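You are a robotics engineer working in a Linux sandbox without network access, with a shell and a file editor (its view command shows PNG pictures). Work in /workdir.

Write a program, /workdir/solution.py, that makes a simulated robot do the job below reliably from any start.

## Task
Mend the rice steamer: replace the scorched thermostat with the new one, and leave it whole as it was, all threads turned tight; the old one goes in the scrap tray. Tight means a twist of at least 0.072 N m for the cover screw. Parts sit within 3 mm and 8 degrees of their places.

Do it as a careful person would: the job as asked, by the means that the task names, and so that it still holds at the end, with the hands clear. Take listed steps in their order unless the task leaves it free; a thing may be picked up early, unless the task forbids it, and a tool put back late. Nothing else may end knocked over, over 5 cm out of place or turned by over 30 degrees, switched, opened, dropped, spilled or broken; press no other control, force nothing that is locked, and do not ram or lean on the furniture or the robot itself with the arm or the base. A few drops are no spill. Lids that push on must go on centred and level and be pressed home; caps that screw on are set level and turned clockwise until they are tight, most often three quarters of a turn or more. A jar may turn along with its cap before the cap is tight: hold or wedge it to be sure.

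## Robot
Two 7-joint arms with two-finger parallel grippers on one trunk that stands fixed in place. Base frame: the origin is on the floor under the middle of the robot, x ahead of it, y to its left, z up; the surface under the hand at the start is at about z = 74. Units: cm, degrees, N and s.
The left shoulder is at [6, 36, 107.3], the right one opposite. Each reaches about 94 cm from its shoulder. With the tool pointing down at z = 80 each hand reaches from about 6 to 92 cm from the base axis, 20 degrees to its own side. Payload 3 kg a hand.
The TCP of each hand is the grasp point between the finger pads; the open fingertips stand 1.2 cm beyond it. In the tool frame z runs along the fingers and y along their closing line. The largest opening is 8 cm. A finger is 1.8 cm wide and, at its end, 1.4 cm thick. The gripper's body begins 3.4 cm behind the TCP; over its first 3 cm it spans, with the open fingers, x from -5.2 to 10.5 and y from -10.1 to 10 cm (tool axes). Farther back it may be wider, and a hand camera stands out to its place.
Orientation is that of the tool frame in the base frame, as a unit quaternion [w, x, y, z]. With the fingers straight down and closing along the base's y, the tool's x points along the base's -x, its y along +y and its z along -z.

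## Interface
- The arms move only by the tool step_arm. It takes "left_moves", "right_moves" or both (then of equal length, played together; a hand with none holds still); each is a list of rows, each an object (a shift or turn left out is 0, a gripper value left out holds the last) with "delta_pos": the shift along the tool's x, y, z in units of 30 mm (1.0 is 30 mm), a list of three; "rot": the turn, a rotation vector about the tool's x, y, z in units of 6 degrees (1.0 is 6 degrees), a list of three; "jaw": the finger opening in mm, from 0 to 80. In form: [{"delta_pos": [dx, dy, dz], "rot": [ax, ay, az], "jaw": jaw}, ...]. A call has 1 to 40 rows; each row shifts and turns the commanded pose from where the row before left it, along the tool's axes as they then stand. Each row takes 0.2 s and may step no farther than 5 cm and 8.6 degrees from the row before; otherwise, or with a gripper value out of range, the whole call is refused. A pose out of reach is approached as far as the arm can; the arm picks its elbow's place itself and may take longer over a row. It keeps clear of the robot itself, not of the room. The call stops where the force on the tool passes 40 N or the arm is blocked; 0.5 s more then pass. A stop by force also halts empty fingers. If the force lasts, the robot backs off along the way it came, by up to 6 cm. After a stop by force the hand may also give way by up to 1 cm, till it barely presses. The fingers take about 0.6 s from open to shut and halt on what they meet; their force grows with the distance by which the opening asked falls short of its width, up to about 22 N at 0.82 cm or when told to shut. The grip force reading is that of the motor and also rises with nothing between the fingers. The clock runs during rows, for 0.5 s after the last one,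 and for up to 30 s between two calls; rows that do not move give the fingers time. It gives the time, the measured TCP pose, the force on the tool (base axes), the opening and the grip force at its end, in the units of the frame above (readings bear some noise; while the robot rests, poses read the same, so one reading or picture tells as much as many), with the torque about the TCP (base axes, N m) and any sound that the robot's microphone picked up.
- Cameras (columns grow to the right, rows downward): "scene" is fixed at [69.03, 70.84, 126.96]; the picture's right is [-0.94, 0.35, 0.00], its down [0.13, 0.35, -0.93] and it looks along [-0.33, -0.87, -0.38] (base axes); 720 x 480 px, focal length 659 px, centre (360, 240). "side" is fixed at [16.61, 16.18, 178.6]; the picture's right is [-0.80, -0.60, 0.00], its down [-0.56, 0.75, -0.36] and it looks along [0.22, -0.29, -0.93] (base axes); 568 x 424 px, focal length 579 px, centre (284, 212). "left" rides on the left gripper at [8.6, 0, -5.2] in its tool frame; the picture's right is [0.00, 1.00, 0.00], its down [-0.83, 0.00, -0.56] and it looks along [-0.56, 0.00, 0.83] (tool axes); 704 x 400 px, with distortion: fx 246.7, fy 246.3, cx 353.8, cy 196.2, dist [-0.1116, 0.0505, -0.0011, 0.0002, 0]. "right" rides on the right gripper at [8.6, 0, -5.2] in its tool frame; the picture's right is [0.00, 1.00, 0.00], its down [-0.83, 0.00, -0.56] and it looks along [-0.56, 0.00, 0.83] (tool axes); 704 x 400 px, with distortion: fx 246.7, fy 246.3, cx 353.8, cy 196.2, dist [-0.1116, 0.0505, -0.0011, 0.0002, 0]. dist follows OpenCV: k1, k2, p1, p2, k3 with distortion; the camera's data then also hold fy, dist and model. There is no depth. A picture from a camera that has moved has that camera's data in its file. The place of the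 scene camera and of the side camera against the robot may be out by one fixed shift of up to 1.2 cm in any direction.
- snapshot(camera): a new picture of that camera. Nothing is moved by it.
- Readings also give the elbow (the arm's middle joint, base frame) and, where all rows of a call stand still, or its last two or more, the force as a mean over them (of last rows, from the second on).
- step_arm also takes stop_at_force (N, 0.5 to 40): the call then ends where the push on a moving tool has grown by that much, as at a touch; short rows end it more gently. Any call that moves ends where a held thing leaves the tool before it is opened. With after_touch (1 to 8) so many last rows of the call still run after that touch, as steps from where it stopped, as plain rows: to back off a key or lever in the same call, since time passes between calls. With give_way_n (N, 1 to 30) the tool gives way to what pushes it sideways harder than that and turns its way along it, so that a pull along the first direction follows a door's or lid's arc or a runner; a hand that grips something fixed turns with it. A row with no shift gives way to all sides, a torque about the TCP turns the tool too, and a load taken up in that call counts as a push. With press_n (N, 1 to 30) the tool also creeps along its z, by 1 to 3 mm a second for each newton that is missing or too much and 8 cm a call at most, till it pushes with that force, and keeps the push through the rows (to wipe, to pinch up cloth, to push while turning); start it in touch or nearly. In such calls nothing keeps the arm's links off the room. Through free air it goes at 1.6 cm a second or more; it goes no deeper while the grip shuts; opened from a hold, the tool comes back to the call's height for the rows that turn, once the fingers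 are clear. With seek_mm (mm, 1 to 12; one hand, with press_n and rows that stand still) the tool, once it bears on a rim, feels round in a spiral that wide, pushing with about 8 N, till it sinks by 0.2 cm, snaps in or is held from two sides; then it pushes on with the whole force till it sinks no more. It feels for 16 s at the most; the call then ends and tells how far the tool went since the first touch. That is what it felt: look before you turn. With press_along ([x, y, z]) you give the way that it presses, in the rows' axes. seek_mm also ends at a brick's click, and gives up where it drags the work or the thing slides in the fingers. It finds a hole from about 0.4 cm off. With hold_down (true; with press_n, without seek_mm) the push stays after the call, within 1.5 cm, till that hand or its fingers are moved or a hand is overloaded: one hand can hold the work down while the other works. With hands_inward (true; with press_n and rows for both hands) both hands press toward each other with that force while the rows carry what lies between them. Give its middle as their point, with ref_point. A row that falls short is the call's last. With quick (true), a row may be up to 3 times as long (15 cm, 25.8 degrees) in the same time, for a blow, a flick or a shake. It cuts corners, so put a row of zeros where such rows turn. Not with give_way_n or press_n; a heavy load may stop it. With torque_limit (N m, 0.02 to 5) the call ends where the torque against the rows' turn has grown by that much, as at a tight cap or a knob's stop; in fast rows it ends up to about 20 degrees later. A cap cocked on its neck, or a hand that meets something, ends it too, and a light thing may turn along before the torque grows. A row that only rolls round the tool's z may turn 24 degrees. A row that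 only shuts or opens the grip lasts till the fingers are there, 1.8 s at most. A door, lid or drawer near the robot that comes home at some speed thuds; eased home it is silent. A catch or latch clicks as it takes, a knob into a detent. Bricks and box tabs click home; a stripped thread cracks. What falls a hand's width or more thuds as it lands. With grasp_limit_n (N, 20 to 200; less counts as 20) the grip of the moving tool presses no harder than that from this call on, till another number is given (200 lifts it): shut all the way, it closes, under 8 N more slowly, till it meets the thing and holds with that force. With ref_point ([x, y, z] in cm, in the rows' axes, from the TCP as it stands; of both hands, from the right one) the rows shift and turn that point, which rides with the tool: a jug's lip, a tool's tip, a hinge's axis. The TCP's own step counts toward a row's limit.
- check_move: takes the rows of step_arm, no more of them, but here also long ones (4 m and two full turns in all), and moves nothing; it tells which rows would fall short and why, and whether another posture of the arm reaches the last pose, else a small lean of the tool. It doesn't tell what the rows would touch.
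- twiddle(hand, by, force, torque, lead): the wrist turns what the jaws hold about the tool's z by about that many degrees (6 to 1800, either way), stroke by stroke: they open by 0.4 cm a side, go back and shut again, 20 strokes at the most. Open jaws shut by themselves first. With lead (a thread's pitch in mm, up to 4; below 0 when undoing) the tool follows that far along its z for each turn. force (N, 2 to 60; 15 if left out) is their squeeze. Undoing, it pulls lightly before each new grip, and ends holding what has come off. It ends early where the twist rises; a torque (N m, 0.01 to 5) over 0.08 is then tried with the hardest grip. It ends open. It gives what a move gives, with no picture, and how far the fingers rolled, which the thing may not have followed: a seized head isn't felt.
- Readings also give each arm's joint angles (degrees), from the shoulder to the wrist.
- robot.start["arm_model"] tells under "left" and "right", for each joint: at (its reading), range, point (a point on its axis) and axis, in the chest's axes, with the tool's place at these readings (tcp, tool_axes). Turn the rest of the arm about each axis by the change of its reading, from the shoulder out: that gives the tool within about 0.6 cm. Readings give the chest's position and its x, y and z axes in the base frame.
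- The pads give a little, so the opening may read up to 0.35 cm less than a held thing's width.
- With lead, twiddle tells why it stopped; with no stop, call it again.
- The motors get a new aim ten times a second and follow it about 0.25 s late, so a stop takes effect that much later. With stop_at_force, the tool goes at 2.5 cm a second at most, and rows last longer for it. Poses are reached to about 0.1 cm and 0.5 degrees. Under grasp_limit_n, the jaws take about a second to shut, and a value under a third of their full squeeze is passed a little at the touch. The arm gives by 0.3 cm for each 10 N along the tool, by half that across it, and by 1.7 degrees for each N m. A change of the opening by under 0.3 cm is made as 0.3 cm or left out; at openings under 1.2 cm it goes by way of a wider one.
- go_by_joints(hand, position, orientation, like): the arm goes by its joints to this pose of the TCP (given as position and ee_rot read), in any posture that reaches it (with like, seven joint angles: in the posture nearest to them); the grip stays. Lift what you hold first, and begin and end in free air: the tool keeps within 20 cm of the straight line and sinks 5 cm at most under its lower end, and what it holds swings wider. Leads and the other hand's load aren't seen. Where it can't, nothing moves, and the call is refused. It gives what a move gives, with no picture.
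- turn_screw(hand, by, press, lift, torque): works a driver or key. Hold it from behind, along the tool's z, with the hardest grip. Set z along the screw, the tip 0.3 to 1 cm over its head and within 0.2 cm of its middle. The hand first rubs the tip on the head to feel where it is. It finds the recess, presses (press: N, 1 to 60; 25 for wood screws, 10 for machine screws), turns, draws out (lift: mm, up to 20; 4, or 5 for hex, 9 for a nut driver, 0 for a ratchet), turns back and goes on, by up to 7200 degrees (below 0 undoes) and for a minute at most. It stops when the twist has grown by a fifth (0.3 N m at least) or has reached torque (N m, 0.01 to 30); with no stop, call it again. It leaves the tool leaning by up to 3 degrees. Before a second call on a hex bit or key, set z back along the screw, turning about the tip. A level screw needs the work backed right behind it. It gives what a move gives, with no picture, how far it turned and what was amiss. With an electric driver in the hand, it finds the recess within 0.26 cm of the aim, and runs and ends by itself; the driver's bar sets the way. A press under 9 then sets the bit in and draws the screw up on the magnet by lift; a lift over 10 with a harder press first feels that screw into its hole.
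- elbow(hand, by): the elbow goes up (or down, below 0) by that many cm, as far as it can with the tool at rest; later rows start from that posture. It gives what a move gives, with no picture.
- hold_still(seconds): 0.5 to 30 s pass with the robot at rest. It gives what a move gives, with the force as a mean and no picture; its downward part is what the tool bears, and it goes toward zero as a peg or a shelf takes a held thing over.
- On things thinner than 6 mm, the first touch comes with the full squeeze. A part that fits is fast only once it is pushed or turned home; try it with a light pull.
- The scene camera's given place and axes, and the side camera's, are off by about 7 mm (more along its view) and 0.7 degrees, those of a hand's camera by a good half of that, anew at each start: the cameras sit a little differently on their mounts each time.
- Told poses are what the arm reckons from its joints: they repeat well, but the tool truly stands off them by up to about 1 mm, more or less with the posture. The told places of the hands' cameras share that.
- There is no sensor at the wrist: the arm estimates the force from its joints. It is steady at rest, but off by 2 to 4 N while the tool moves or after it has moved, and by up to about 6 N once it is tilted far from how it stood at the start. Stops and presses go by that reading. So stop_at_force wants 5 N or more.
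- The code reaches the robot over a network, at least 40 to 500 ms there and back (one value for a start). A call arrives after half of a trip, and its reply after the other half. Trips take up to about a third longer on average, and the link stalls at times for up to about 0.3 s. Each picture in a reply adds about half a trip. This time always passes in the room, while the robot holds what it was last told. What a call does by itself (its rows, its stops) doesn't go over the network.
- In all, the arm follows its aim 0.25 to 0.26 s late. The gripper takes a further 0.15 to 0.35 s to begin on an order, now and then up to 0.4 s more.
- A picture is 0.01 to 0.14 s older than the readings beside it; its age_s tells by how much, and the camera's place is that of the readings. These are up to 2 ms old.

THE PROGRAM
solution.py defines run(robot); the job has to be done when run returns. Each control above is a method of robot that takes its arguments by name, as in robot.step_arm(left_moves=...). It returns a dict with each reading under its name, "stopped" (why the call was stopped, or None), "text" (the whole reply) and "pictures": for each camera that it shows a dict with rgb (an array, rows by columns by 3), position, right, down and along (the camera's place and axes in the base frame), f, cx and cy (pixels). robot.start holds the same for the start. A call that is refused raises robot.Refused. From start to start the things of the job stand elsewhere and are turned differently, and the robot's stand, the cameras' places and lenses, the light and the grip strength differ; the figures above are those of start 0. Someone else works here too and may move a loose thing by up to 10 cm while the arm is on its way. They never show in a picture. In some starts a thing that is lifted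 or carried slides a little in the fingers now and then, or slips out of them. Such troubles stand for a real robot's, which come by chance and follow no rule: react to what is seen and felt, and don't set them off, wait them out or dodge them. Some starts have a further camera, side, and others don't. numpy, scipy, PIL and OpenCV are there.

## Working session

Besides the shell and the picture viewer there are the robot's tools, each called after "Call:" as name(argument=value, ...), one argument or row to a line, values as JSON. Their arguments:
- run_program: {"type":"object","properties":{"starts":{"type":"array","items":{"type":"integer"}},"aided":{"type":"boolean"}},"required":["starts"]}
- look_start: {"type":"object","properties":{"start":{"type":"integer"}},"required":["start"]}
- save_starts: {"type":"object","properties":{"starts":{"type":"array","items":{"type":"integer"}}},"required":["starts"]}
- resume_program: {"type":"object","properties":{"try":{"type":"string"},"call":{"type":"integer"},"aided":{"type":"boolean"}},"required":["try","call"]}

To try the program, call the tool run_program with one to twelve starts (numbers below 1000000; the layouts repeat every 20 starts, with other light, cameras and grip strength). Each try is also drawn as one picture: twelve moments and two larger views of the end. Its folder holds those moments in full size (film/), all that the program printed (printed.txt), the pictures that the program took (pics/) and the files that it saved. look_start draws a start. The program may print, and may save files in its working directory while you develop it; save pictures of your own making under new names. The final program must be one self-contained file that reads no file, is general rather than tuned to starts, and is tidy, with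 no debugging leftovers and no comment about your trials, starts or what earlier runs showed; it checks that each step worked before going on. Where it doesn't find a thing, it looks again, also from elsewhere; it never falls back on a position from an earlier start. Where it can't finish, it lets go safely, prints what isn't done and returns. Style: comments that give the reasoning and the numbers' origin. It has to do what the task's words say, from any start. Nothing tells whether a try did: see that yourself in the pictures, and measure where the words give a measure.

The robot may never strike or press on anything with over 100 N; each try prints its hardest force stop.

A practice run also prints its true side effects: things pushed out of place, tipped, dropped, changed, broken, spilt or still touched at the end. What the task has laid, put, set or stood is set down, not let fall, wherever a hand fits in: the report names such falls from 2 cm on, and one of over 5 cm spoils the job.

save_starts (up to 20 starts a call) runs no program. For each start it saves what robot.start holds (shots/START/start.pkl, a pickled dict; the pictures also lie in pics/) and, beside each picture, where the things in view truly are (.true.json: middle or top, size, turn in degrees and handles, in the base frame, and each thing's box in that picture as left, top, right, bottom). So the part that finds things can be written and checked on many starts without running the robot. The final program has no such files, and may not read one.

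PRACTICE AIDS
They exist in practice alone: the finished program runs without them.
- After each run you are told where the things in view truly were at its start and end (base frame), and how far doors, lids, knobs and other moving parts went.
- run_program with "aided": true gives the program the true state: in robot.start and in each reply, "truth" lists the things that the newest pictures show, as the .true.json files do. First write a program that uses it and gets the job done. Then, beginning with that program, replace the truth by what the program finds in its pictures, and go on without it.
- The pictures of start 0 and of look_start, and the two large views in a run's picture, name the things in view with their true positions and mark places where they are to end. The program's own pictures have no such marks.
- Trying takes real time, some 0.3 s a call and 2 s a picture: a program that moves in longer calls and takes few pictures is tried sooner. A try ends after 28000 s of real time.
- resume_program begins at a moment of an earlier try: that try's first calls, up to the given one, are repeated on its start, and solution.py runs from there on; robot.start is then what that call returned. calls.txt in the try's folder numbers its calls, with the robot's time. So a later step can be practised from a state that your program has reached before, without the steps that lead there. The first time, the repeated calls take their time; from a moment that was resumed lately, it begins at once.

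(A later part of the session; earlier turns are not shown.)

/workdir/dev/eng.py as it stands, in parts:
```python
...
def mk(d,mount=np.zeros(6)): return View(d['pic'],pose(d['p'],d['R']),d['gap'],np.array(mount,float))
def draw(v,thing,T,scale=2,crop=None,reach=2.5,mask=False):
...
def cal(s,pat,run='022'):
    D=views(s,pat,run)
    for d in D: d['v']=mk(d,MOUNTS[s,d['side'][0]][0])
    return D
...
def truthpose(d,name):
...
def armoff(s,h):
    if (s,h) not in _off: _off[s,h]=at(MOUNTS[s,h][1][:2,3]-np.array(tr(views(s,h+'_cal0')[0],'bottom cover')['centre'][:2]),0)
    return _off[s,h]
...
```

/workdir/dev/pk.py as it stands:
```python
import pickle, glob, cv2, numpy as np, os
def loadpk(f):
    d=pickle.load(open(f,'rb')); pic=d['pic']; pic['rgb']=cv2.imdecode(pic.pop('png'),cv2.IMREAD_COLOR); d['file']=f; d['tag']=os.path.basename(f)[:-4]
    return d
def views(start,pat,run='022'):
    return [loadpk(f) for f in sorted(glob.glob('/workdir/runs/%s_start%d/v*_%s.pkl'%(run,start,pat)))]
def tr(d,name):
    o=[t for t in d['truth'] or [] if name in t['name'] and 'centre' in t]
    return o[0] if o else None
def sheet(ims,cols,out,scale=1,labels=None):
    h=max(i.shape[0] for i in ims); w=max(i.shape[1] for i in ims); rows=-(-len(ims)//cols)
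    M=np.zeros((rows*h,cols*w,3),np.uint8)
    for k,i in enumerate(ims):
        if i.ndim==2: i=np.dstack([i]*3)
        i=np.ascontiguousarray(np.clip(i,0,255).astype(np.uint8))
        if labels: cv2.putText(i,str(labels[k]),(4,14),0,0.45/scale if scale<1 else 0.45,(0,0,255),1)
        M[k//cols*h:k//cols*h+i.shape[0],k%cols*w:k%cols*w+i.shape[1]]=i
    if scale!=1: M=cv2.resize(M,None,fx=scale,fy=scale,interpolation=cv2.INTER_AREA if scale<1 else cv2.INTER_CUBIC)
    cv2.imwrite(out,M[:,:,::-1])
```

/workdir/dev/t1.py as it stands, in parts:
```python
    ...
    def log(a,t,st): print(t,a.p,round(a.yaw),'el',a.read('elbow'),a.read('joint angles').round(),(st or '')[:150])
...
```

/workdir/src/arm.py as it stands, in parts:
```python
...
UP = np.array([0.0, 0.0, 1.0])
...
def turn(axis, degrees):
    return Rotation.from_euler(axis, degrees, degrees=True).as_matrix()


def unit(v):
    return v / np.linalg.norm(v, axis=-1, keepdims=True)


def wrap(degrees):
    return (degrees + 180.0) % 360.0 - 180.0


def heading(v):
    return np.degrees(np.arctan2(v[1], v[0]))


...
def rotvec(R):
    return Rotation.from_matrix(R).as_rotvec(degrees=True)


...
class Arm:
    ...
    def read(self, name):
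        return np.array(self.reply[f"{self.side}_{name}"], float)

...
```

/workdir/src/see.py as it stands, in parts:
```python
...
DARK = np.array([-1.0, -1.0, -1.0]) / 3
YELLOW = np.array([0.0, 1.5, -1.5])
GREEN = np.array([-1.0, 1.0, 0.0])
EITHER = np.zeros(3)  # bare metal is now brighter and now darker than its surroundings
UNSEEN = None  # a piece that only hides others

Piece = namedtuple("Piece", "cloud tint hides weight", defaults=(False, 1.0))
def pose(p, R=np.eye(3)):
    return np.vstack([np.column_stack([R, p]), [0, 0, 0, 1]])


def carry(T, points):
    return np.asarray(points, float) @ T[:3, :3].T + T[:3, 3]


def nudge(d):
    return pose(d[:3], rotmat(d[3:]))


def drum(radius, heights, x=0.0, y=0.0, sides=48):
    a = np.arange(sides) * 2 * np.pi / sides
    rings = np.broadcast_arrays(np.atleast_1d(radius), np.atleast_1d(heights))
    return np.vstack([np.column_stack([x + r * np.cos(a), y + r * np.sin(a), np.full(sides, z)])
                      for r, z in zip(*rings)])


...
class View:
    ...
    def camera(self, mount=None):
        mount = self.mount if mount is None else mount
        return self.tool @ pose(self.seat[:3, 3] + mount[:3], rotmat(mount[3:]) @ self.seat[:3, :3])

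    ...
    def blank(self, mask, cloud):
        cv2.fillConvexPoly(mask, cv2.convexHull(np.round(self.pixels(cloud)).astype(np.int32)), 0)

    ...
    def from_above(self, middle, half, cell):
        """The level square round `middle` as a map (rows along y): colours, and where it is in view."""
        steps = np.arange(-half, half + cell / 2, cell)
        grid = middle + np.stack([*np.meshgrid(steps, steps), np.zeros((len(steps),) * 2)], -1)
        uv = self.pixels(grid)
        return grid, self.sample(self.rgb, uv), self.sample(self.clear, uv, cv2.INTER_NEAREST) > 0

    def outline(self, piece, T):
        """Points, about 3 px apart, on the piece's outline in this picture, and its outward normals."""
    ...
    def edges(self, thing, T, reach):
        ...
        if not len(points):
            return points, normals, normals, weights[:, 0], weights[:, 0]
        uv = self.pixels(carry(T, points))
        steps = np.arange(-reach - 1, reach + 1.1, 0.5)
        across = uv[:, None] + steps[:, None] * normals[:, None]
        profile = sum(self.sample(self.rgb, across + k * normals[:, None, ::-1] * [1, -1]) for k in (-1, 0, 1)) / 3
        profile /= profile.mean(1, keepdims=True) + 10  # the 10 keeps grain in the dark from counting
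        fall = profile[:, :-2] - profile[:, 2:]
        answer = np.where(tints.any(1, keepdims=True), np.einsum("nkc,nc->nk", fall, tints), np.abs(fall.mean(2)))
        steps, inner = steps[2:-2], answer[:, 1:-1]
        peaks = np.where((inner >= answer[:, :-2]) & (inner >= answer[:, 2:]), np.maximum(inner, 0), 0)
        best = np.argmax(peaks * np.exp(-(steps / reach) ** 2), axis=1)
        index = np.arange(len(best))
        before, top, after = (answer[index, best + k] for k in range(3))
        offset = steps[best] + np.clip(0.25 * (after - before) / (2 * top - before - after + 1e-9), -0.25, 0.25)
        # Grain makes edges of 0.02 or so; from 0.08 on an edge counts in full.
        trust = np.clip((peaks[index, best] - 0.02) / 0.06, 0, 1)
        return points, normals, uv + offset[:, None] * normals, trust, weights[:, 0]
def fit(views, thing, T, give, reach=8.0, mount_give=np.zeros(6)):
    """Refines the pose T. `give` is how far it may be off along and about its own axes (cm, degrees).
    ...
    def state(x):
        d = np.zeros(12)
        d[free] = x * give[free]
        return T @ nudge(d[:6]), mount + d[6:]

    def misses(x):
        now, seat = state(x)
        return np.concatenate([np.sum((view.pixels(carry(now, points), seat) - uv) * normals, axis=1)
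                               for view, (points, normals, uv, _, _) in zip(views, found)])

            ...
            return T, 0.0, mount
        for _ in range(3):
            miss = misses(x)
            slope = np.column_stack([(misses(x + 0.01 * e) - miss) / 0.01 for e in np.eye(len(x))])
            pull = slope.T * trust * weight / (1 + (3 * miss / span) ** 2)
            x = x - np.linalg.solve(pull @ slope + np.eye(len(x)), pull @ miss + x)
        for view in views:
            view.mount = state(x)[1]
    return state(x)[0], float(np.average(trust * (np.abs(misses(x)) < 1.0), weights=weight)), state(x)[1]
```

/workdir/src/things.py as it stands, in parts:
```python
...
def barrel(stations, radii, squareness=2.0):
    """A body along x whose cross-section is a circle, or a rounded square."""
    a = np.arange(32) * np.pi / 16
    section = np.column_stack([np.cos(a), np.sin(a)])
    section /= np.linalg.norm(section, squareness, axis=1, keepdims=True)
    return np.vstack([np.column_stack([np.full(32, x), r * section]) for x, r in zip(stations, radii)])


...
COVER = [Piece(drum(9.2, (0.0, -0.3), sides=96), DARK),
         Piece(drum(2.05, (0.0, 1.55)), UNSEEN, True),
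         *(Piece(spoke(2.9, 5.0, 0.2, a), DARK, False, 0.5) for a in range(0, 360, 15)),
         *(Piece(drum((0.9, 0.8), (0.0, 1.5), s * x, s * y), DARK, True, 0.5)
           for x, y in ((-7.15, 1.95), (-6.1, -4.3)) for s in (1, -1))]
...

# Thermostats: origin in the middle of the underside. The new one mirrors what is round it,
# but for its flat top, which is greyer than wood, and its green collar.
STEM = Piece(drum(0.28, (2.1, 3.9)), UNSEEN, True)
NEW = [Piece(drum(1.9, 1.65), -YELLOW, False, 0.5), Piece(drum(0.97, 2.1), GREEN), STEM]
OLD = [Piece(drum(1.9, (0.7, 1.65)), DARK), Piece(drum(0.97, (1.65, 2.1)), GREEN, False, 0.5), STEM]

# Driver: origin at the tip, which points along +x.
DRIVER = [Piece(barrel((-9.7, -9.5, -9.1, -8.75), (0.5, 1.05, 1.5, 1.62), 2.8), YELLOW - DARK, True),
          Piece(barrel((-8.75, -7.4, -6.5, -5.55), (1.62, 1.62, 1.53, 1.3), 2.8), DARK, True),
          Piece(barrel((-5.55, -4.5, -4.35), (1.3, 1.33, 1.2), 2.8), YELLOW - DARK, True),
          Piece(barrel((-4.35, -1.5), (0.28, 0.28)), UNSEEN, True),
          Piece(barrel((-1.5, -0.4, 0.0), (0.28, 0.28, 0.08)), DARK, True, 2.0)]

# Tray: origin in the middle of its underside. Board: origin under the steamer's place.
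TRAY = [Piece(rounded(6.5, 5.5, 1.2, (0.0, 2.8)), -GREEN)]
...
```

View /workdir/pics/a.png

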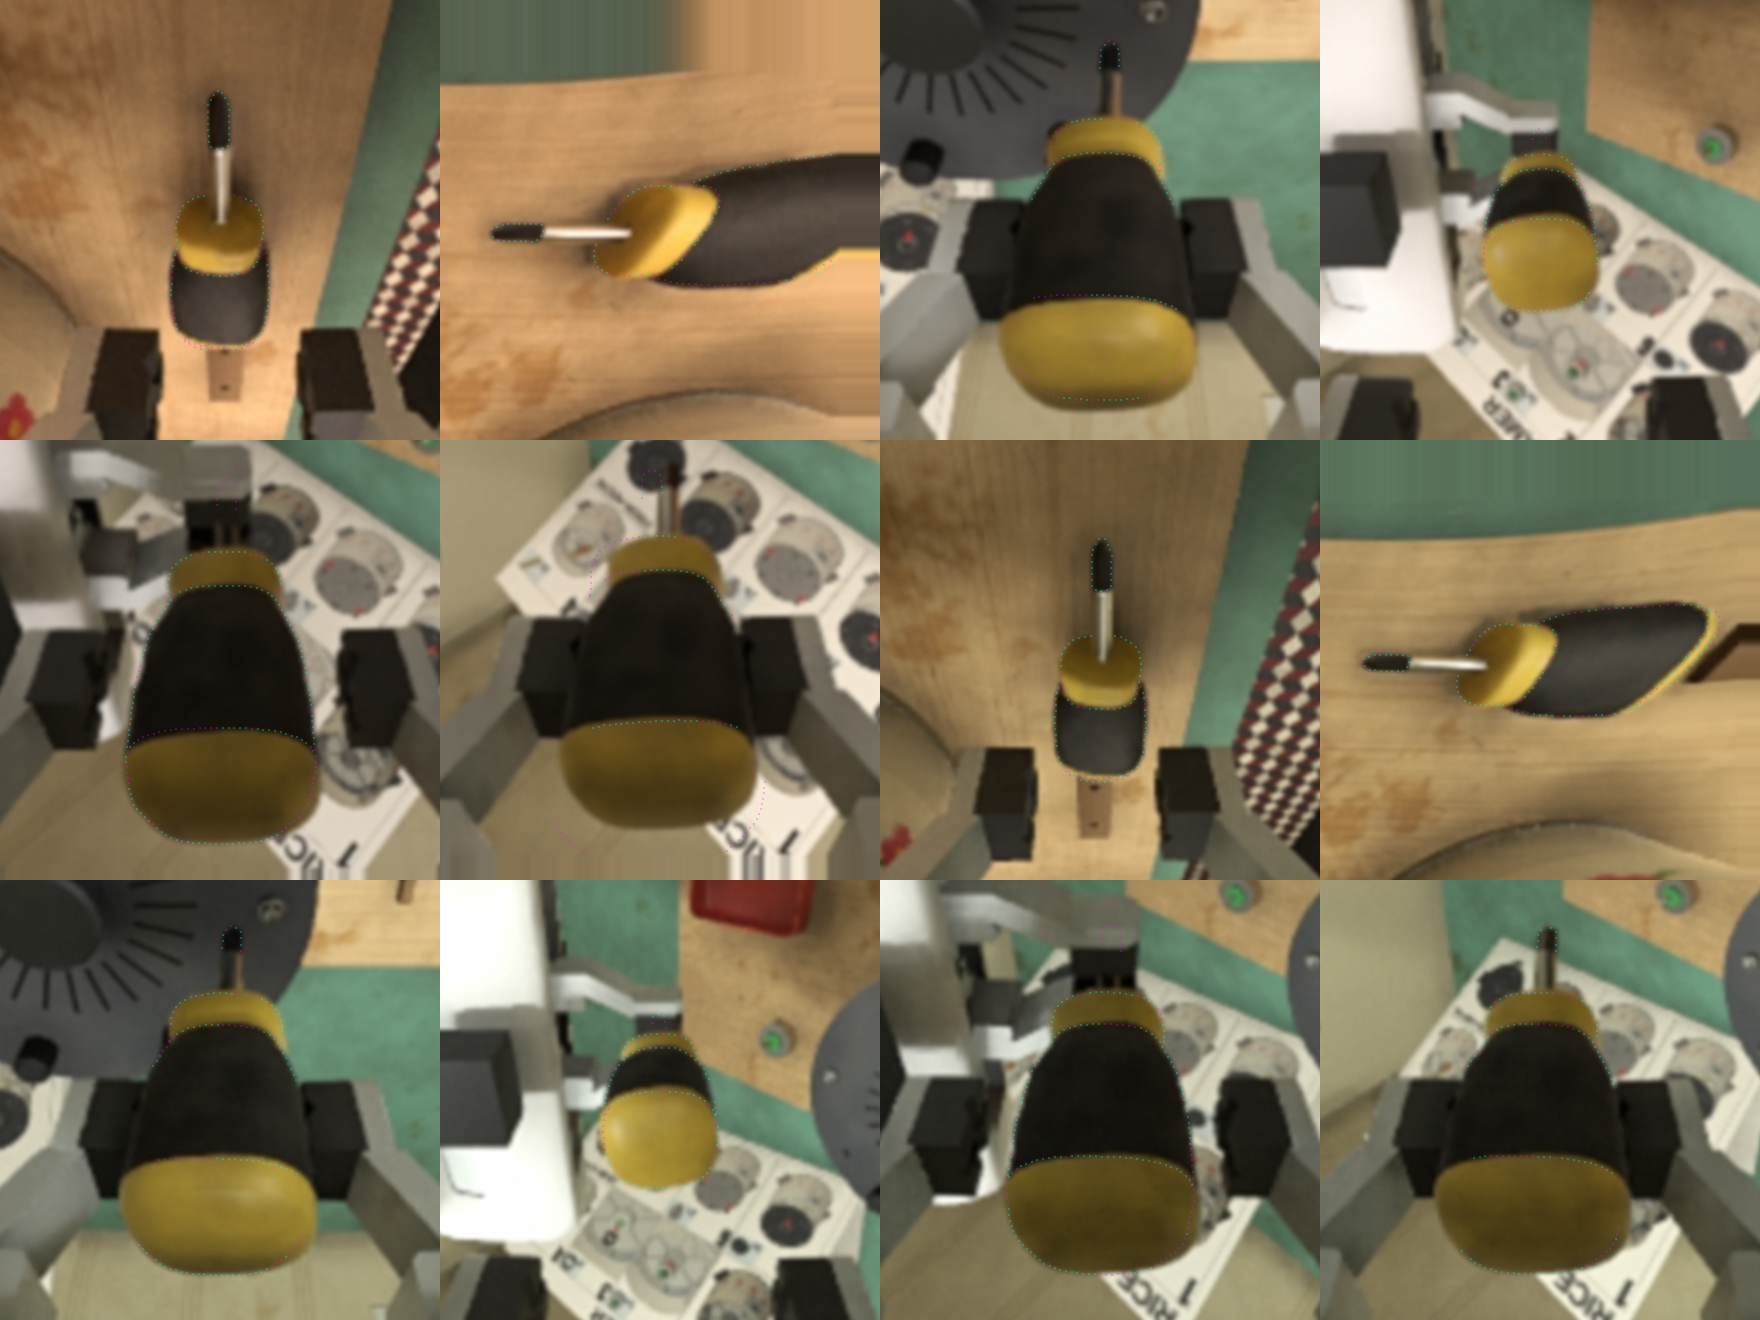

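```bash
cd /workdir && python3 - <<'E'
s=open('src/things.py').read()
a=s.index('# Thermostats: origin'); b=s.index('# Tray: origin')
s=s[:a]+'''# Thermostats: origin in the middle of the underside. The new one mirrors what is round it,
# but for its flat top, which is greyer than wood, and its green collar.
STEM = Piece(drum(0.28, (2.2, 3.9)), UNSEEN, True)
NEW = [Piece(drum(1.9, 1.8), -1.3 * YELLOW, False, 0.5), Piece(drum(0.97, (1.8, 2.1)), LEAF, True), STEM]
OLD = [Piece(drum(1.9, (0.8, 1.8)), DARK), Piece(drum(0.97, (1.8, 2.1)), GREEN, True, 0.5), STEM]

# Driver: origin at the tip, which points along +x.
DRIVER = [Piece(barrel((-9.7, -9.5, -9.15, -8.75), (0.35, 1.05, 1.5, 1.62), 2.8), YELLOW, True),
          Piece(barrel((-8.75, -7.4, -6.5, -5.52), (1.62, 1.66, 1.57, 1.28), 2.8), DARK, True),
          Piece(barrel((-5.52, -4.6, -4.45), (1.28, 1.33, 1.2), 2.8), YELLOW, True),
          Piece(barrel((-4.45, -1.57), (0.28, 0.28)), UNSEEN, True),
          Piece(barrel((-1.57, -0.43, 0.0), (0.28, 0.28, 0.08)), DARK, True, 2.0)]

'''+s[b:]
open('src/things.py','w').write(s)
s=open('src/see.py').read()
s=s.replace("EITHER = np.zeros(3)  # bare metal is now brighter and now darker than its surroundings\n","LEAF = np.array([-1.0, 0.5, -0.5])  # green against grey, whether lit or in shade\n")
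s=s.replace("""        answer = np.where(tints.any(1, keepdims=True), np.einsum("nkc,nc->nk", fall, tints), np.abs(fall.mean(2)))
""","""        answer = np.einsum("nkc,nc->nk", fall, tints)
""")
s=s.replace("""    return state(x)[0], float(np.average(trust * (np.abs(misses(x)) < 1.0), weights=weight)), state(x)[1]
""","""    now, mount = state(x)
    # What is hidden doesn't count against a pose, unless that is over half of the outline.
    whole = sum(len(view.outline(piece, now)[0]) * piece.weight
                for view in views for piece in thing if piece.tint is not UNSEEN)
    return now, np.sum(weight * trust * (np.abs(misses(x)) < 1.2)) / max(weight.sum(), whole / 2), mount


def search(view, thing, T, radius, yaws, count=4):
    \"\"\"Rough poses within `radius` of T, best first. A sketch of the thing, as the camera would
    see it at each yaw, is laid over a map of the picture's local contrasts.\"\"\"
    cloud = np.vstack([piece.cloud for piece in thing]) @ T[:3, :3].T
    size = np.linalg.norm(cloud[:, :2], axis=1).max() + 2.5
    cell, level = max(0.12, size / 50), np.median(cloud[:, 2])
    n, m = int(size / cell), int(radius / cell)
    middle = T[:3, 3] + level * UP
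    grid, colours, seen = view.from_above(middle, (n + m) * cell, cell)

    def contrast(image, known):
        mean = cv2.GaussianBlur(np.dstack([image, np.ones_like(known)]) * known, (0, 0), 0.9 / cell)
        return (image - mean[..., :3] / (mean[..., 3:] + 1e-6)) * known

    field = contrast(np.log(colours + 10), seen[..., None].astype(np.float32))
    sight = middle - view.camera()[:3, 3]
    scores = []
    for yaw in yaws:
        sketch = np.zeros((2 * n + 1, 2 * n + 1, 3), np.float32)
        clouds = [piece.cloud @ (turn("z", yaw) @ T[:3, :3]).T - level * UP for piece in thing]
        for k in sorted(range(len(thing)), key=lambda k: thing[k].hides * (99 - clouds[k].mean(0) @ unit(sight))):
            if thing[k].tint is not UNSEEN:
                shadow = (clouds[k] - clouds[k][:, 2:] * sight / sight[2])[:, :2] / cell + n
                layer = cv2.fillConvexPoly(np.zeros_like(sketch), cv2.convexHull(np.round(8 * shadow).astype(np.int32)),
                                           thing[k].tint.tolist(), shift=3)
                sketch += layer
        scores.append(cv2.matchTemplate(field, sketch, cv2.TM_CCORR))
    scores, away = np.array(scores), grid[n:-n, n:-n] - middle
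    scores[:, np.linalg.norm(away, axis=2) > radius] = -np.inf
    poses = []
    for _ in range(count):
        k, i, j = np.unravel_index(np.argmax(scores), scores.shape)
        poses.append(pose(T[:3, 3] + away[i, j], turn("z", yaws[k]) @ T[:3, :3]))
        alike = np.abs(wrap(np.array(yaws) - yaws[k])) < 25
        scores[alike[:, None, None] & (np.linalg.norm(away - away[i, j], axis=2) < 1.5)] = -np.inf
    return poses
""")
s=s.replace("""                layer = cv2.fillConvexPoly(np.zeros_like(sketch), cv2.convexHull(np.round(8 * shadow).astype(np.int32)),
                                           thing[k].tint.tolist(), shift=3)
                sketch += layer
""","""                hull = cv2.convexHull(np.round(8 * shadow).astype(np.int32))
                sketch += cv2.fillConvexPoly(np.zeros_like(sketch), hull, thing[k].tint.tolist(), shift=3)
""")
s=s.replace("""        clouds = [piece.cloud @ (turn("z", yaw) @ T[:3, :3]).T - level * UP for piece in thing]
        for k in sorted(range(len(thing)), key=lambda k: thing[k].hides * (99 - clouds[k].mean(0) @ unit(sight))):
            if thing[k].tint is not UNSEEN:
                shadow = (clouds[k] - clouds[k][:, 2:] * sight / sight[2])[:, :2] / cell + n
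""","""        for piece in thing:
            if piece.tint is not UNSEEN:
                points = piece.cloud @ (turn("z", yaw) @ T[:3, :3]).T - level * UP
                shadow = (points - points[:, 2:] * sight / sight[2])[:, :2] / cell + n
""").replace("thing[k].tint.tolist()","piece.tint.tolist()")
open('src/see.py','w').write(s)
E
cd dev && cat > t_over.py <<'E'
from eng import *
import time
for s in (1,2,3,4,5,6,7,8,9,10,14,18):
  for pat in ('r_overview','r_overview2'):
    d=cal(s,pat)[0]; o='%d %s '%(s,pat[-1])
    for name,thing,T0,rad,yaws,give in (('bottom cover',COVER,pose([52,5,90.1]),25,range(-90,90,5),[1,1,0,0,0,3]),('driver',DRIVER,pose([48,-5,75.95],turn('y',7)),32,range(0,360,10),[1,1,0,0,0,8]),('new th',NEW,pose([52,-8,75.2]),22,[0],[1,1,0,0,0,0]),('scrap tray',TRAY,pose([48,-12,75.2]),25,range(0,180,10),[1,1,0,0,0,8])):
        v=mk(d) if name=='bottom cover' else d['v']; t=time.time()
        Tt=truthpose(d,name); C=search(v,thing,T0,rad,list(yaws)); F=[fit([v],thing,c,give,5)[:2] for c in C]; k=int(np.argmax([f[1] for f in F]))
        if Tt is None: o+='| none '; continue
        wrong=[f[1] for f in F if np.linalg.norm(f[0][:2,3]-Tt[:2,3])>2]
        o+='| k%d e%.1f y%4.0f q%.2f w%.2f '%(k,np.linalg.norm(F[k][0][:2,3]-Tt[:2,3]),wrap(heading(F[k][0][:3,0])-heading(Tt[:3,0])),F[k][1],max(wrong+[0]))
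    print(o)
E
time python3 t_over.py
```

```text
1 w | k0 e0.6 y  -0 q0.89 w0.00 | k0 e0.2 y  -0 q0.91 w0.59 | k1 e0.2 y   0 q0.88 w0.45 | k0 e0.3 y-180 q0.72 w0.00 
1 2 | k1 e0.6 y  -0 q0.73 w0.00 | k3 e0.3 y  -1 q0.92 w0.63 | k0 e0.1 y   0 q1.00 w0.48 | k0 e0.1 y-180 q1.00 w0.59 
2 w | k0 e0.7 y  -1 q0.39 w0.00 | k3 e0.2 y   0 q0.93 w0.63 | k0 e0.3 y   0 q0.93 w0.39 | k0 e0.3 y-180 q0.94 w0.35 
2 2 | k0 e1.0 y  -0 q0.50 w0.00 | k2 e0.4 y  -1 q0.93 w0.67 | k0 e0.3 y   0 q1.00 w0.33 | k0 e0.2 y-179 q1.00 w0.58 
3 w | k0 e0.5 y  -1 q0.79 w0.00 | k2 e0.3 y  -1 q0.94 w0.63 | k1 e17.2 y   0 q0.48 w0.48 | k0 e0.3 y-179 q0.54 w0.00 
3 2 | k0 e0.6 y  -0 q0.71 w0.00 | k0 e0.3 y  -1 q1.00 w0.56 | k0 e0.3 y   0 q0.88 w0.45 | k0 e0.2 y-180 q1.00 w0.53 
4 w | k0 e0.6 y  -1 q0.82 w0.00 | k0 e0.3 y  -0 q0.96 w0.65 | k3 e15.6 y   0 q0.40 w0.40 | k0 e0.2 y-180 q0.72 w0.00 
4 2 | k0 e0.4 y  -1 q0.76 w0.00 | k3 e0.3 y  -1 q0.94 w0.68 | k3 e0.1 y   0 q0.91 w0.32 | k0 e0.1 y-180 q1.00 w0.59 
5 w | k0 e0.3 y  -0 q0.89 w0.00 | k2 e0.3 y  -1 q0.95 w0.61 | k0 e12.0 y   0 q0.47 w0.47 | k0 e0.1 y-180 q0.74 w0.00 
5 2 | k0 e0.4 y   0 q0.79 w0.00 | k2 e0.4 y  -1 q0.92 w0.71 | k0 e0.2 y   0 q1.00 w0.37 | k0 e0.2 y-179 q1.00 w0.61 
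6 w | k0 e0.2 y  -0 q0.73 w0.00 | k2 e0.4 y  -1 q0.96 w0.61 | k0 e30.6 y   0 q0.34 w0.34 | k0 e0.4 y-180 q0.72 w0.42 
6 2 | k1 e0.3 y  -2 q0.58 w0.00 | k3 e0.5 y  -1 q0.90 w0.71 | k2 e15.9 y   0 q0.33 w0.33 | k0 e0.2 y-179 q0.99 w0.59 
7 w | k0 e0.1 y  -1 q0.85 w0.00 | k0 e0.1 y  -1 q0.93 w0.66 | k1 e12.8 y   0 q0.34 w0.34 | k0 e0.5 y  -1 q0.72 w0.00 
7 2 | k0 e0.2 y  -1 q0.72 w0.00 | k3 e0.2 y  -1 q0.99 w0.60 | k3 e0.5 y   0 q0.91 w0.31 | k0 e0.4 y  -1 q0.96 w0.00 
8 w | k0 e0.5 y  -0 q0.51 w0.00 | k2 e0.2 y  -0 q0.97 w0.58 | k2 e0.0 y   0 q0.76 w0.37 | k0 e0.3 y-180 q0.72 w0.00 
8 2 | k0 e0.8 y  -0 q0.52 w0.00 | k0 e0.2 y  -0 q0.95 w0.65 | k0 e0.1 y   0 q1.00 w0.30 | k0 e0.1 y-180 q0.97 w0.59 
9 w | k0 e1.1 y   0 q0.50 w0.00 | k0 e0.1 y  -0 q0.97 w0.53 | k3 e0.1 y   0 q0.86 w0.35 | k0 e0.1 y-180 q1.00 w0.51 
9 2 | k0 e1.2 y   0 q0.54 w0.00 | k3 e0.2 y  -1 q0.95 w0.71 | k0 e0.1 y   0 q0.96 w0.32 | k0 e0.0 y-180 q1.00 w0.61 
10 w | k0 e0.5 y  -0 q0.54 w0.00 | k2 e0.2 y  -1 q0.93 w0.59 | k0 e0.3 y   0 q1.00 w0.32 | k0 e0.3 y 180 q0.95 w0.48 
10 2 | k0 e0.5 y  -0 q0.68 w0.00 | k0 e0.2 y  -1 q0.92 w0.68 | k0 e0.2 y   0 q1.00 w0.36 | k0 e0.2 y-180 q1.00 w0.52 
14 w | k0 e0.2 y  -1 q0.73 w0.00 | k3 e0.2 y  -1 q0.95 w0.63 | k3 e20.3 y   0 q0.41 w0.41 | k0 e0.3 y 180 q0.77 w0.00 
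14 2 | k0 e0.1 y  -0 q0.85 w0.00 | k2 e0.2 y  -1 q0.96 w0.65 | k1 e0.1 y   0 q0.94 w0.42 | k0 e0.1 y 179 q1.00 w0.00 
18 w | k0 e0.9 y  -1 q0.63 w0.00 | k3 e0.2 y  -1 q0.95 w0.59 | k3 e12.9 y   0 q0.42 w0.42 | k0 e0.4 y 180 q0.72 w0.00 
18 2 | k0 e0.9 y  -1 q0.70 w0.00 | k2 e0.2 y  -1 q0.98 w0.67 | k3 e30.3 y   0 q0.35 w0.35 | k0 e0.3 y 180 q1.00 w0.59 
real	0m44.495s
user	0m44.191s
sys	0m0.251s
```

```bash
cd /workdir/dev && python3 - <<'E'
from eng import *
ims=[]
for s in (6,18,4):
  for pat in ('r_overview','r_overview2'):
    d=cal(s,pat)[0]; ims.append(draw(d['v'],NEW,truthpose(d,'new th'),1,mask=True))
sheet(ims,2,'../pics/a.png')
E
```

```text
(no output)
```

View /workdir/pics/a.png

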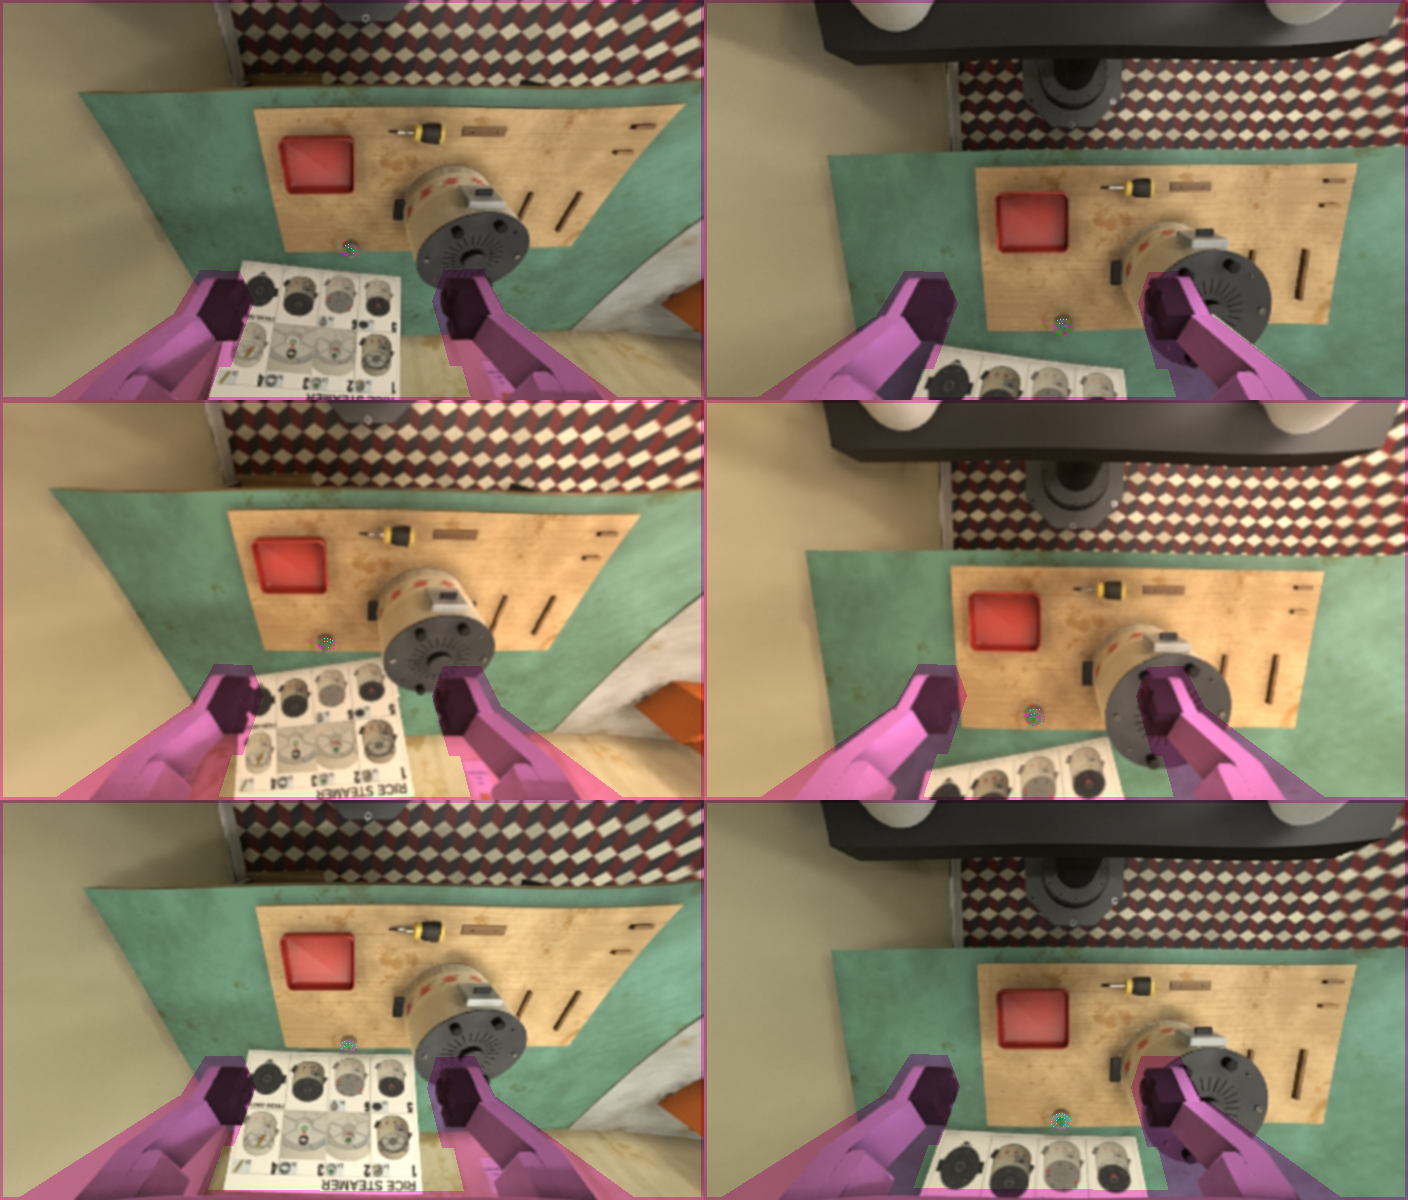

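```bash
cd /workdir && python3 - <<'E'
s=open('src/see.py').read()
a=s.index("    def contrast(image, known):"); b=s.index("    scores, away = np.array(scores)")
s=s[:a]+'''    logs, known = np.log(colours + 10), seen[..., None].astype(np.float32)
    logs -= 0.7 * logs.mean(2, keepdims=True)  # shade changes brightness far more than hue
    around = cv2.GaussianBlur(np.dstack([logs * known, known]), (0, 0), 0.9 / cell)
    field = (logs - around[..., :3] / (around[..., 3:] + 1e-6)) * known
    sight = middle - view.camera()[:3, 3]
    scores = []
    for yaw in yaws:
        sketch = np.zeros((2 * n + 1, 2 * n + 1, 3), np.float32)
        for piece in thing:
            if piece.tint is not UNSEEN:
                points = piece.cloud @ (turn("z", yaw) @ T[:3, :3]).T - level * UP
                shadow = (points - points[:, 2:] * sight / sight[2])[:, :2] / cell + n
                hull = cv2.convexHull(np.round(8 * shadow).astype(np.int32))
                sketch += cv2.fillConvexPoly(np.zeros_like(sketch), hull, piece.tint.tolist(), shift=3)
        near = cv2.GaussianBlur(np.abs(sketch).sum(2), (0, 0), 0.5 / cell)
        clutter = cv2.matchTemplate((field ** 2).sum(2), near / near.sum(), cv2.TM_CCORR)
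        scores.append(cv2.matchTemplate(field, sketch, cv2.TM_CCORR) / np.sqrt(clutter + 0.003))
'''+s[b:]
open('src/see.py','w').write(s)
E
cd dev && time python3 t_over.py
```

```text
1 w | k0 e0.6 y  -0 q0.89 w0.00 | k0 e0.2 y  -0 q0.91 w0.64 | k0 e0.2 y   0 q0.88 w0.39 | k0 e0.3 y-180 q0.72 w0.45 
1 2 | k1 e0.6 y  -0 q0.73 w0.00 | k3 e0.3 y  -1 q0.92 w0.63 | k0 e0.1 y   0 q1.00 w0.11 | k0 e0.1 y-180 q1.00 w0.59 
2 w | k0 e0.7 y  -1 q0.39 w0.00 | k2 e0.2 y   0 q0.93 w0.63 | k0 e0.3 y   0 q0.93 w0.30 | k0 e0.3 y-180 q0.94 w0.46 
2 2 | k0 e1.0 y  -0 q0.50 w0.00 | k3 e0.4 y  -1 q0.93 w0.67 | k0 e0.3 y   0 q1.00 w0.28 | k0 e0.2 y-179 q1.00 w0.48 
3 w | k0 e0.5 y  -1 q0.79 w0.00 | k0 e0.3 y  -0 q0.91 w0.63 | k0 e0.3 y   0 q0.89 w0.19 | k0 e0.3 y-179 q0.54 w0.45 
3 2 | k0 e0.6 y  -0 q0.71 w0.00 | k0 e0.3 y  -1 q1.00 w0.56 | k0 e0.3 y   0 q0.88 w0.14 | k0 e0.2 y-180 q0.98 w0.53 
4 w | k0 e0.6 y  -1 q0.82 w0.00 | k0 e0.3 y  -0 q0.96 w0.65 | k0 e0.3 y   0 q0.83 w0.40 | k0 e0.2 y-180 q0.72 w0.48 
4 2 | k0 e0.4 y  -1 q0.76 w0.00 | k3 e0.3 y  -0 q0.92 w0.68 | k0 e0.1 y   0 q0.91 w0.45 | k0 e0.1 y-180 q1.00 w0.47 
5 w | k0 e0.3 y  -0 q0.89 w0.00 | k3 e0.3 y  -1 q0.95 w0.61 | k0 e0.2 y   0 q0.83 w0.48 | k0 e0.1 y-180 q0.74 w0.48 
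5 2 | k0 e0.4 y   0 q0.79 w0.00 | k2 e0.4 y  -1 q0.92 w0.69 | k0 e0.2 y   0 q1.00 w0.38 | k0 e0.2 y-179 q1.00 w0.61 
6 w | k0 e0.2 y  -0 q0.73 w0.00 | k2 e0.3 y  -0 q0.96 w0.61 | k0 e30.6 y   0 q0.32 w0.32 | k0 e0.4 y-180 q0.72 w0.46 
6 2 | k0 e0.3 y  -2 q0.58 w0.00 | k2 e0.4 y  -0 q0.90 w0.69 | k2 e0.4 y   0 q0.83 w0.31 | k0 e0.2 y-179 q0.98 w0.46 
7 w | k0 e0.1 y  -1 q0.85 w0.00 | k0 e0.1 y  -1 q0.93 w0.66 | k2 e0.4 y   0 q0.83 w0.38 | k0 e0.5 y  -1 q0.72 w0.00 
7 2 | k0 e0.2 y  -1 q0.72 w0.00 | k2 e0.1 y  -1 q0.99 w0.60 | k0 e0.5 y   0 q0.91 w0.39 | k0 e0.4 y  -1 q0.96 w0.48 
8 w | k0 e0.5 y  -0 q0.51 w0.00 | k3 e0.2 y  -1 q0.98 w0.58 | k0 e0.0 y   0 q0.79 w0.39 | k0 e0.3 y-180 q0.72 w0.45 
8 2 | k0 e0.8 y  -0 q0.52 w0.00 | k0 e0.2 y  -0 q0.95 w0.65 | k0 e0.1 y   0 q1.00 w0.25 | k0 e0.1 y-180 q0.97 w0.49 
9 w | k0 e1.1 y   0 q0.50 w0.00 | k0 e0.1 y  -0 q0.97 w0.53 | k0 e0.1 y   0 q0.86 w0.33 | k0 e0.1 y-180 q1.00 w0.51 
9 2 | k0 e1.2 y   0 q0.55 w0.00 | k2 e0.3 y  -1 q0.95 w0.64 | k0 e0.1 y   0 q0.96 w0.33 | k0 e0.0 y-180 q1.00 w0.47 
10 w | k0 e0.5 y  -0 q0.54 w0.00 | k2 e0.2 y  -1 q0.93 w0.59 | k0 e0.3 y   0 q1.00 w0.23 | k0 e0.3 y 180 q0.95 w0.48 
10 2 | k0 e0.5 y  -0 q0.68 w0.00 | k0 e0.2 y  -1 q0.92 w0.66 | k0 e0.2 y   0 q1.00 w0.22 | k0 e0.2 y-180 q1.00 w0.52 
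14 w | k0 e0.2 y  -1 q0.73 w0.00 | k2 e0.2 y  -1 q0.95 w0.63 | k0 e0.1 y   0 q0.78 w0.28 | k0 e0.3 y 180 q0.77 w0.00 
14 2 | k0 e0.1 y  -0 q0.85 w0.00 | k2 e0.2 y  -1 q0.96 w0.65 | k0 e0.1 y   0 q0.94 w0.37 | k0 e0.1 y 179 q1.00 w0.00 
18 w | k0 e0.9 y  -1 q0.63 w0.00 | k0 e0.2 y  -1 q0.92 w0.60 | k0 e0.3 y   0 q0.67 w0.40 | k0 e0.4 y 180 q0.72 w0.48 
18 2 | k0 e0.9 y  -1 q0.70 w0.00 | k0 e0.2 y  -1 q0.98 w0.67 | k0 e0.4 y   0 q0.82 w0.12 | k0 e0.3 y 180 q1.00 w0.59 
real	0m53.049s
user	0m52.086s
sys	0m0.466s
```

```bash
cd /workdir && cat >> src/see.py <<'E'


def refit(view, thing, T, give, good=0.6):
    """Like fit, but starts afresh from either side while the outline is poorly met."""
    give = np.array(give, float)
    best = fit([view], thing, T, give)
    for d in [s * g for g in np.diag(give)[give > 0] for s in (0.7, -0.7)]:
        if best[1] >= good:
            break
        best = max(best, fit([view], thing, T @ nudge(d), give), key=lambda result: result[1])
    return best[:2]
E
cd dev && cat > t_fine.py <<'E'
from eng import *
rng=np.random.default_rng(0)
S=(1,2,5,7,9,14,18)
def stat(title,rows):
    r=np.array(rows); print('%-26s n%3d mean %s sd %s max %s q min %.2f med %.2f'%(title,len(r),r[:,:-1].mean(0),r[:,:-1].std(0),np.abs(r[:,:-1]).max(0),r[:,-1].min(),np.median(r[:,-1])))
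def test(title,pats,name,thing,give,noise,S=S,hide=False,show=None):
    rows=[];ims=[]
    for s in S:
        for pat in pats:
            for d in cal(s,pat):
                T=truthpose(d,name)
                if T is None or np.linalg.norm(d['p'][:2]-T[:2,3])>10 or tr(d,name)['tilt']>2: continue
                T[:3,3]+=armoff(s,d['side'][0]); v=d['v']
                if hide:
                    a=d['R'][:,2]; H=pose(d['p']+7.4*a,np.column_stack([a,d['R'][:,1],-d['R'][:,0]]))
                    for pc in DRIVER: v.blank(v.clear,carry(H,pc.cloud*[1,1.15,1.15]))
                F,q=refit(v,thing,T@nudge(rng.uniform(-1,1,6)*noise),give,0.5)
                e=[*(F[:3,3]-T[:3,3]),*rotvec(T[:3,:3].T@F[:3,:3]),q]; rows.append(e); ims.append((q,draw(v,thing,F,1),'%d %s %.2f'%(s,d['tag'],q)))
    stat(title,rows); return sorted(ims,key=lambda x:x[0])[:2]
w=[]
w+=test('cover stroke',['l_stroke?'],'bottom cover',COVER,[.5,.5,0,0,0,3],[.3,.3,0,0,0,3],S=(2,5,7,9,18),hide=True)
test('cover hover 6dof',['l_cover','l_cover2','l_cover*placed'],'bottom cover',COVER,[.5,.5,.5,3,3,3],[.3,.3,.3,1,1,3])
w+=test('cover held',['l_cover*held?'],'bottom cover',COVER,[.5,.5,.5,3,3,3],[.2,.2,.2,1,1,2])
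w+=test('steamer',['r_well','r_old','r_lever','r_spring','?_open','r_newplaced','r_lever2placed'],'upturned',STEAMER,[.5,.5,0,0,0,3],[.3,.3,0,0,0,2])
w+=test('steamer w part',['r_newheld2','r_lever2held2'],'upturned',STEAMER,[.5,.5,0,0,0,3],[.3,.3,0,0,0,2],S=S[1:])
w+=test('lever in',['r_lever','r_lever2placed','?_open'],'lever',LEVER,[.5,.5,.5,3,4,3],[.2,.2,.2,0,1,2])
test('lever board',['r_lever2','r_leverplaced'],'lever',LEVER,[.5,.5,0,0,0,5],[.3,.3,0,0,0,3])
w+=test('lever held',['r_lever*held?'],'lever',LEVER,[.4,.15,.4,0,6,1],[.2,.1,.2,0,3,0])
test('new board',['r_newclean','r_springheld2','r_leverplaced'],'new th',NEW,[.5,.5,0,0,0,0],[.3,.3,0,0,0,0])
test('old well',['r_old','r_spring'],'scorched',OLD,[.5,.5,0,0,0,0],[.3,.3,0,0,0,0])
test('old tray',['r_oldplaced'],'scorched',OLD,[.5,.5,0,0,0,0],[.3,.3,0,0,0,0])
test('old held',['r_oldheld?'],'scorched',OLD,[.4,.15,.4,0,6,0],[.2,.1,.2,0,3,0],S=S[1:])
sheet([x[1] for x in w],3,'../pics/a.png',0.9,[x[2] for x in w])
E
time python3 t_fine.py
```

```text
cover stroke               n 62 mean [ 0.   -0.03  0.    0.    0.   -0.01] sd [0.04 0.03 0.   0.   0.   0.85] max [0.08 0.09 0.   0.   0.   2.85] q min 0.53 med 0.74
cover hover 6dof           n 27 mean [-0.02 -0.01  0.    0.08 -0.01  0.17] sd [0.03 0.03 0.02 0.09 0.08 0.29] max [0.06 0.08 0.03 0.25 0.16 0.66] q min 0.85 med 0.87
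cover held                 n 42 mean [-0.03  0.01  0.02  0.08 -0.02  0.26] sd [0.04 0.04 0.03 0.29 0.2  0.28] max [0.09 0.07 0.09 0.8  0.44 0.76] q min 0.74 med 0.78
steamer                    n 55 mean [ 0.02 -0.02  0.    0.    0.   -0.01] sd [0.02 0.03 0.   0.   0.   0.29] max [0.07 0.08 0.   0.   0.   0.68] q min 0.81 med 0.86
steamer w part             n 12 mean [ 0.03 -0.02  0.    0.    0.   -0.01] sd [0.02 0.03 0.   0.   0.   0.33] max [0.06 0.06 0.   0.   0.   0.64] q min 0.76 med 0.87
lever in                   n 26 mean [-0.03 -0.01  0.03  0.05  0.29  0.05] sd [0.08 0.05 0.13 0.37 1.24 0.42] max [0.16 0.13 0.31 0.75 3.82 0.97] q min 0.57 med 0.73
lever board                n 13 mean [-0.1  -0.01  0.    0.    0.   -0.02] sd [0.05 0.04 0.   0.   0.   0.34] max [0.17 0.06 0.   0.   0.   0.5 ] q min 0.79 med 0.91
lever held                 n 39 mean [-0.08 -0.01 -0.    0.    0.25 -0.03] sd [0.09 0.04 0.07 0.01 1.1  0.36] max [0.33 0.09 0.18 0.02 4.59 0.82] q min 0.51 med 0.74
new board                  n 14 mean [-0.01 -0.02  0.    0.    0.    0.  ] sd [0.06 0.03 0.   0.   0.   0.  ] max [0.19 0.09 0.   0.   0.   0.  ] q min 0.73 med 0.88
old well                   n 14 mean [-0.06 -0.04  0.    0.    0.    0.  ] sd [0.04 0.03 0.   0.   0.   0.  ] max [0.12 0.09 0.   0.   0.   0.  ] q min 0.54 med 0.66
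old tray                   n  7 mean [-0.   -0.02  0.    0.    0.    0.  ] sd [0.04 0.03 0.   0.   0.   0.  ] max [0.05 0.06 0.   0.   0.   0.  ] q min 0.56 med 0.66
old held                   n 18 mean [-0.13 -0.    0.06  0.   -2.09  0.  ] sd [0.11 0.05 0.05 0.   5.38 0.  ] max [ 0.31  0.12  0.17  0.   11.31  0.  ] q min 0.51 med 0.68
real	0m36.211s
user	0m35.264s
sys	0m0.322s
```

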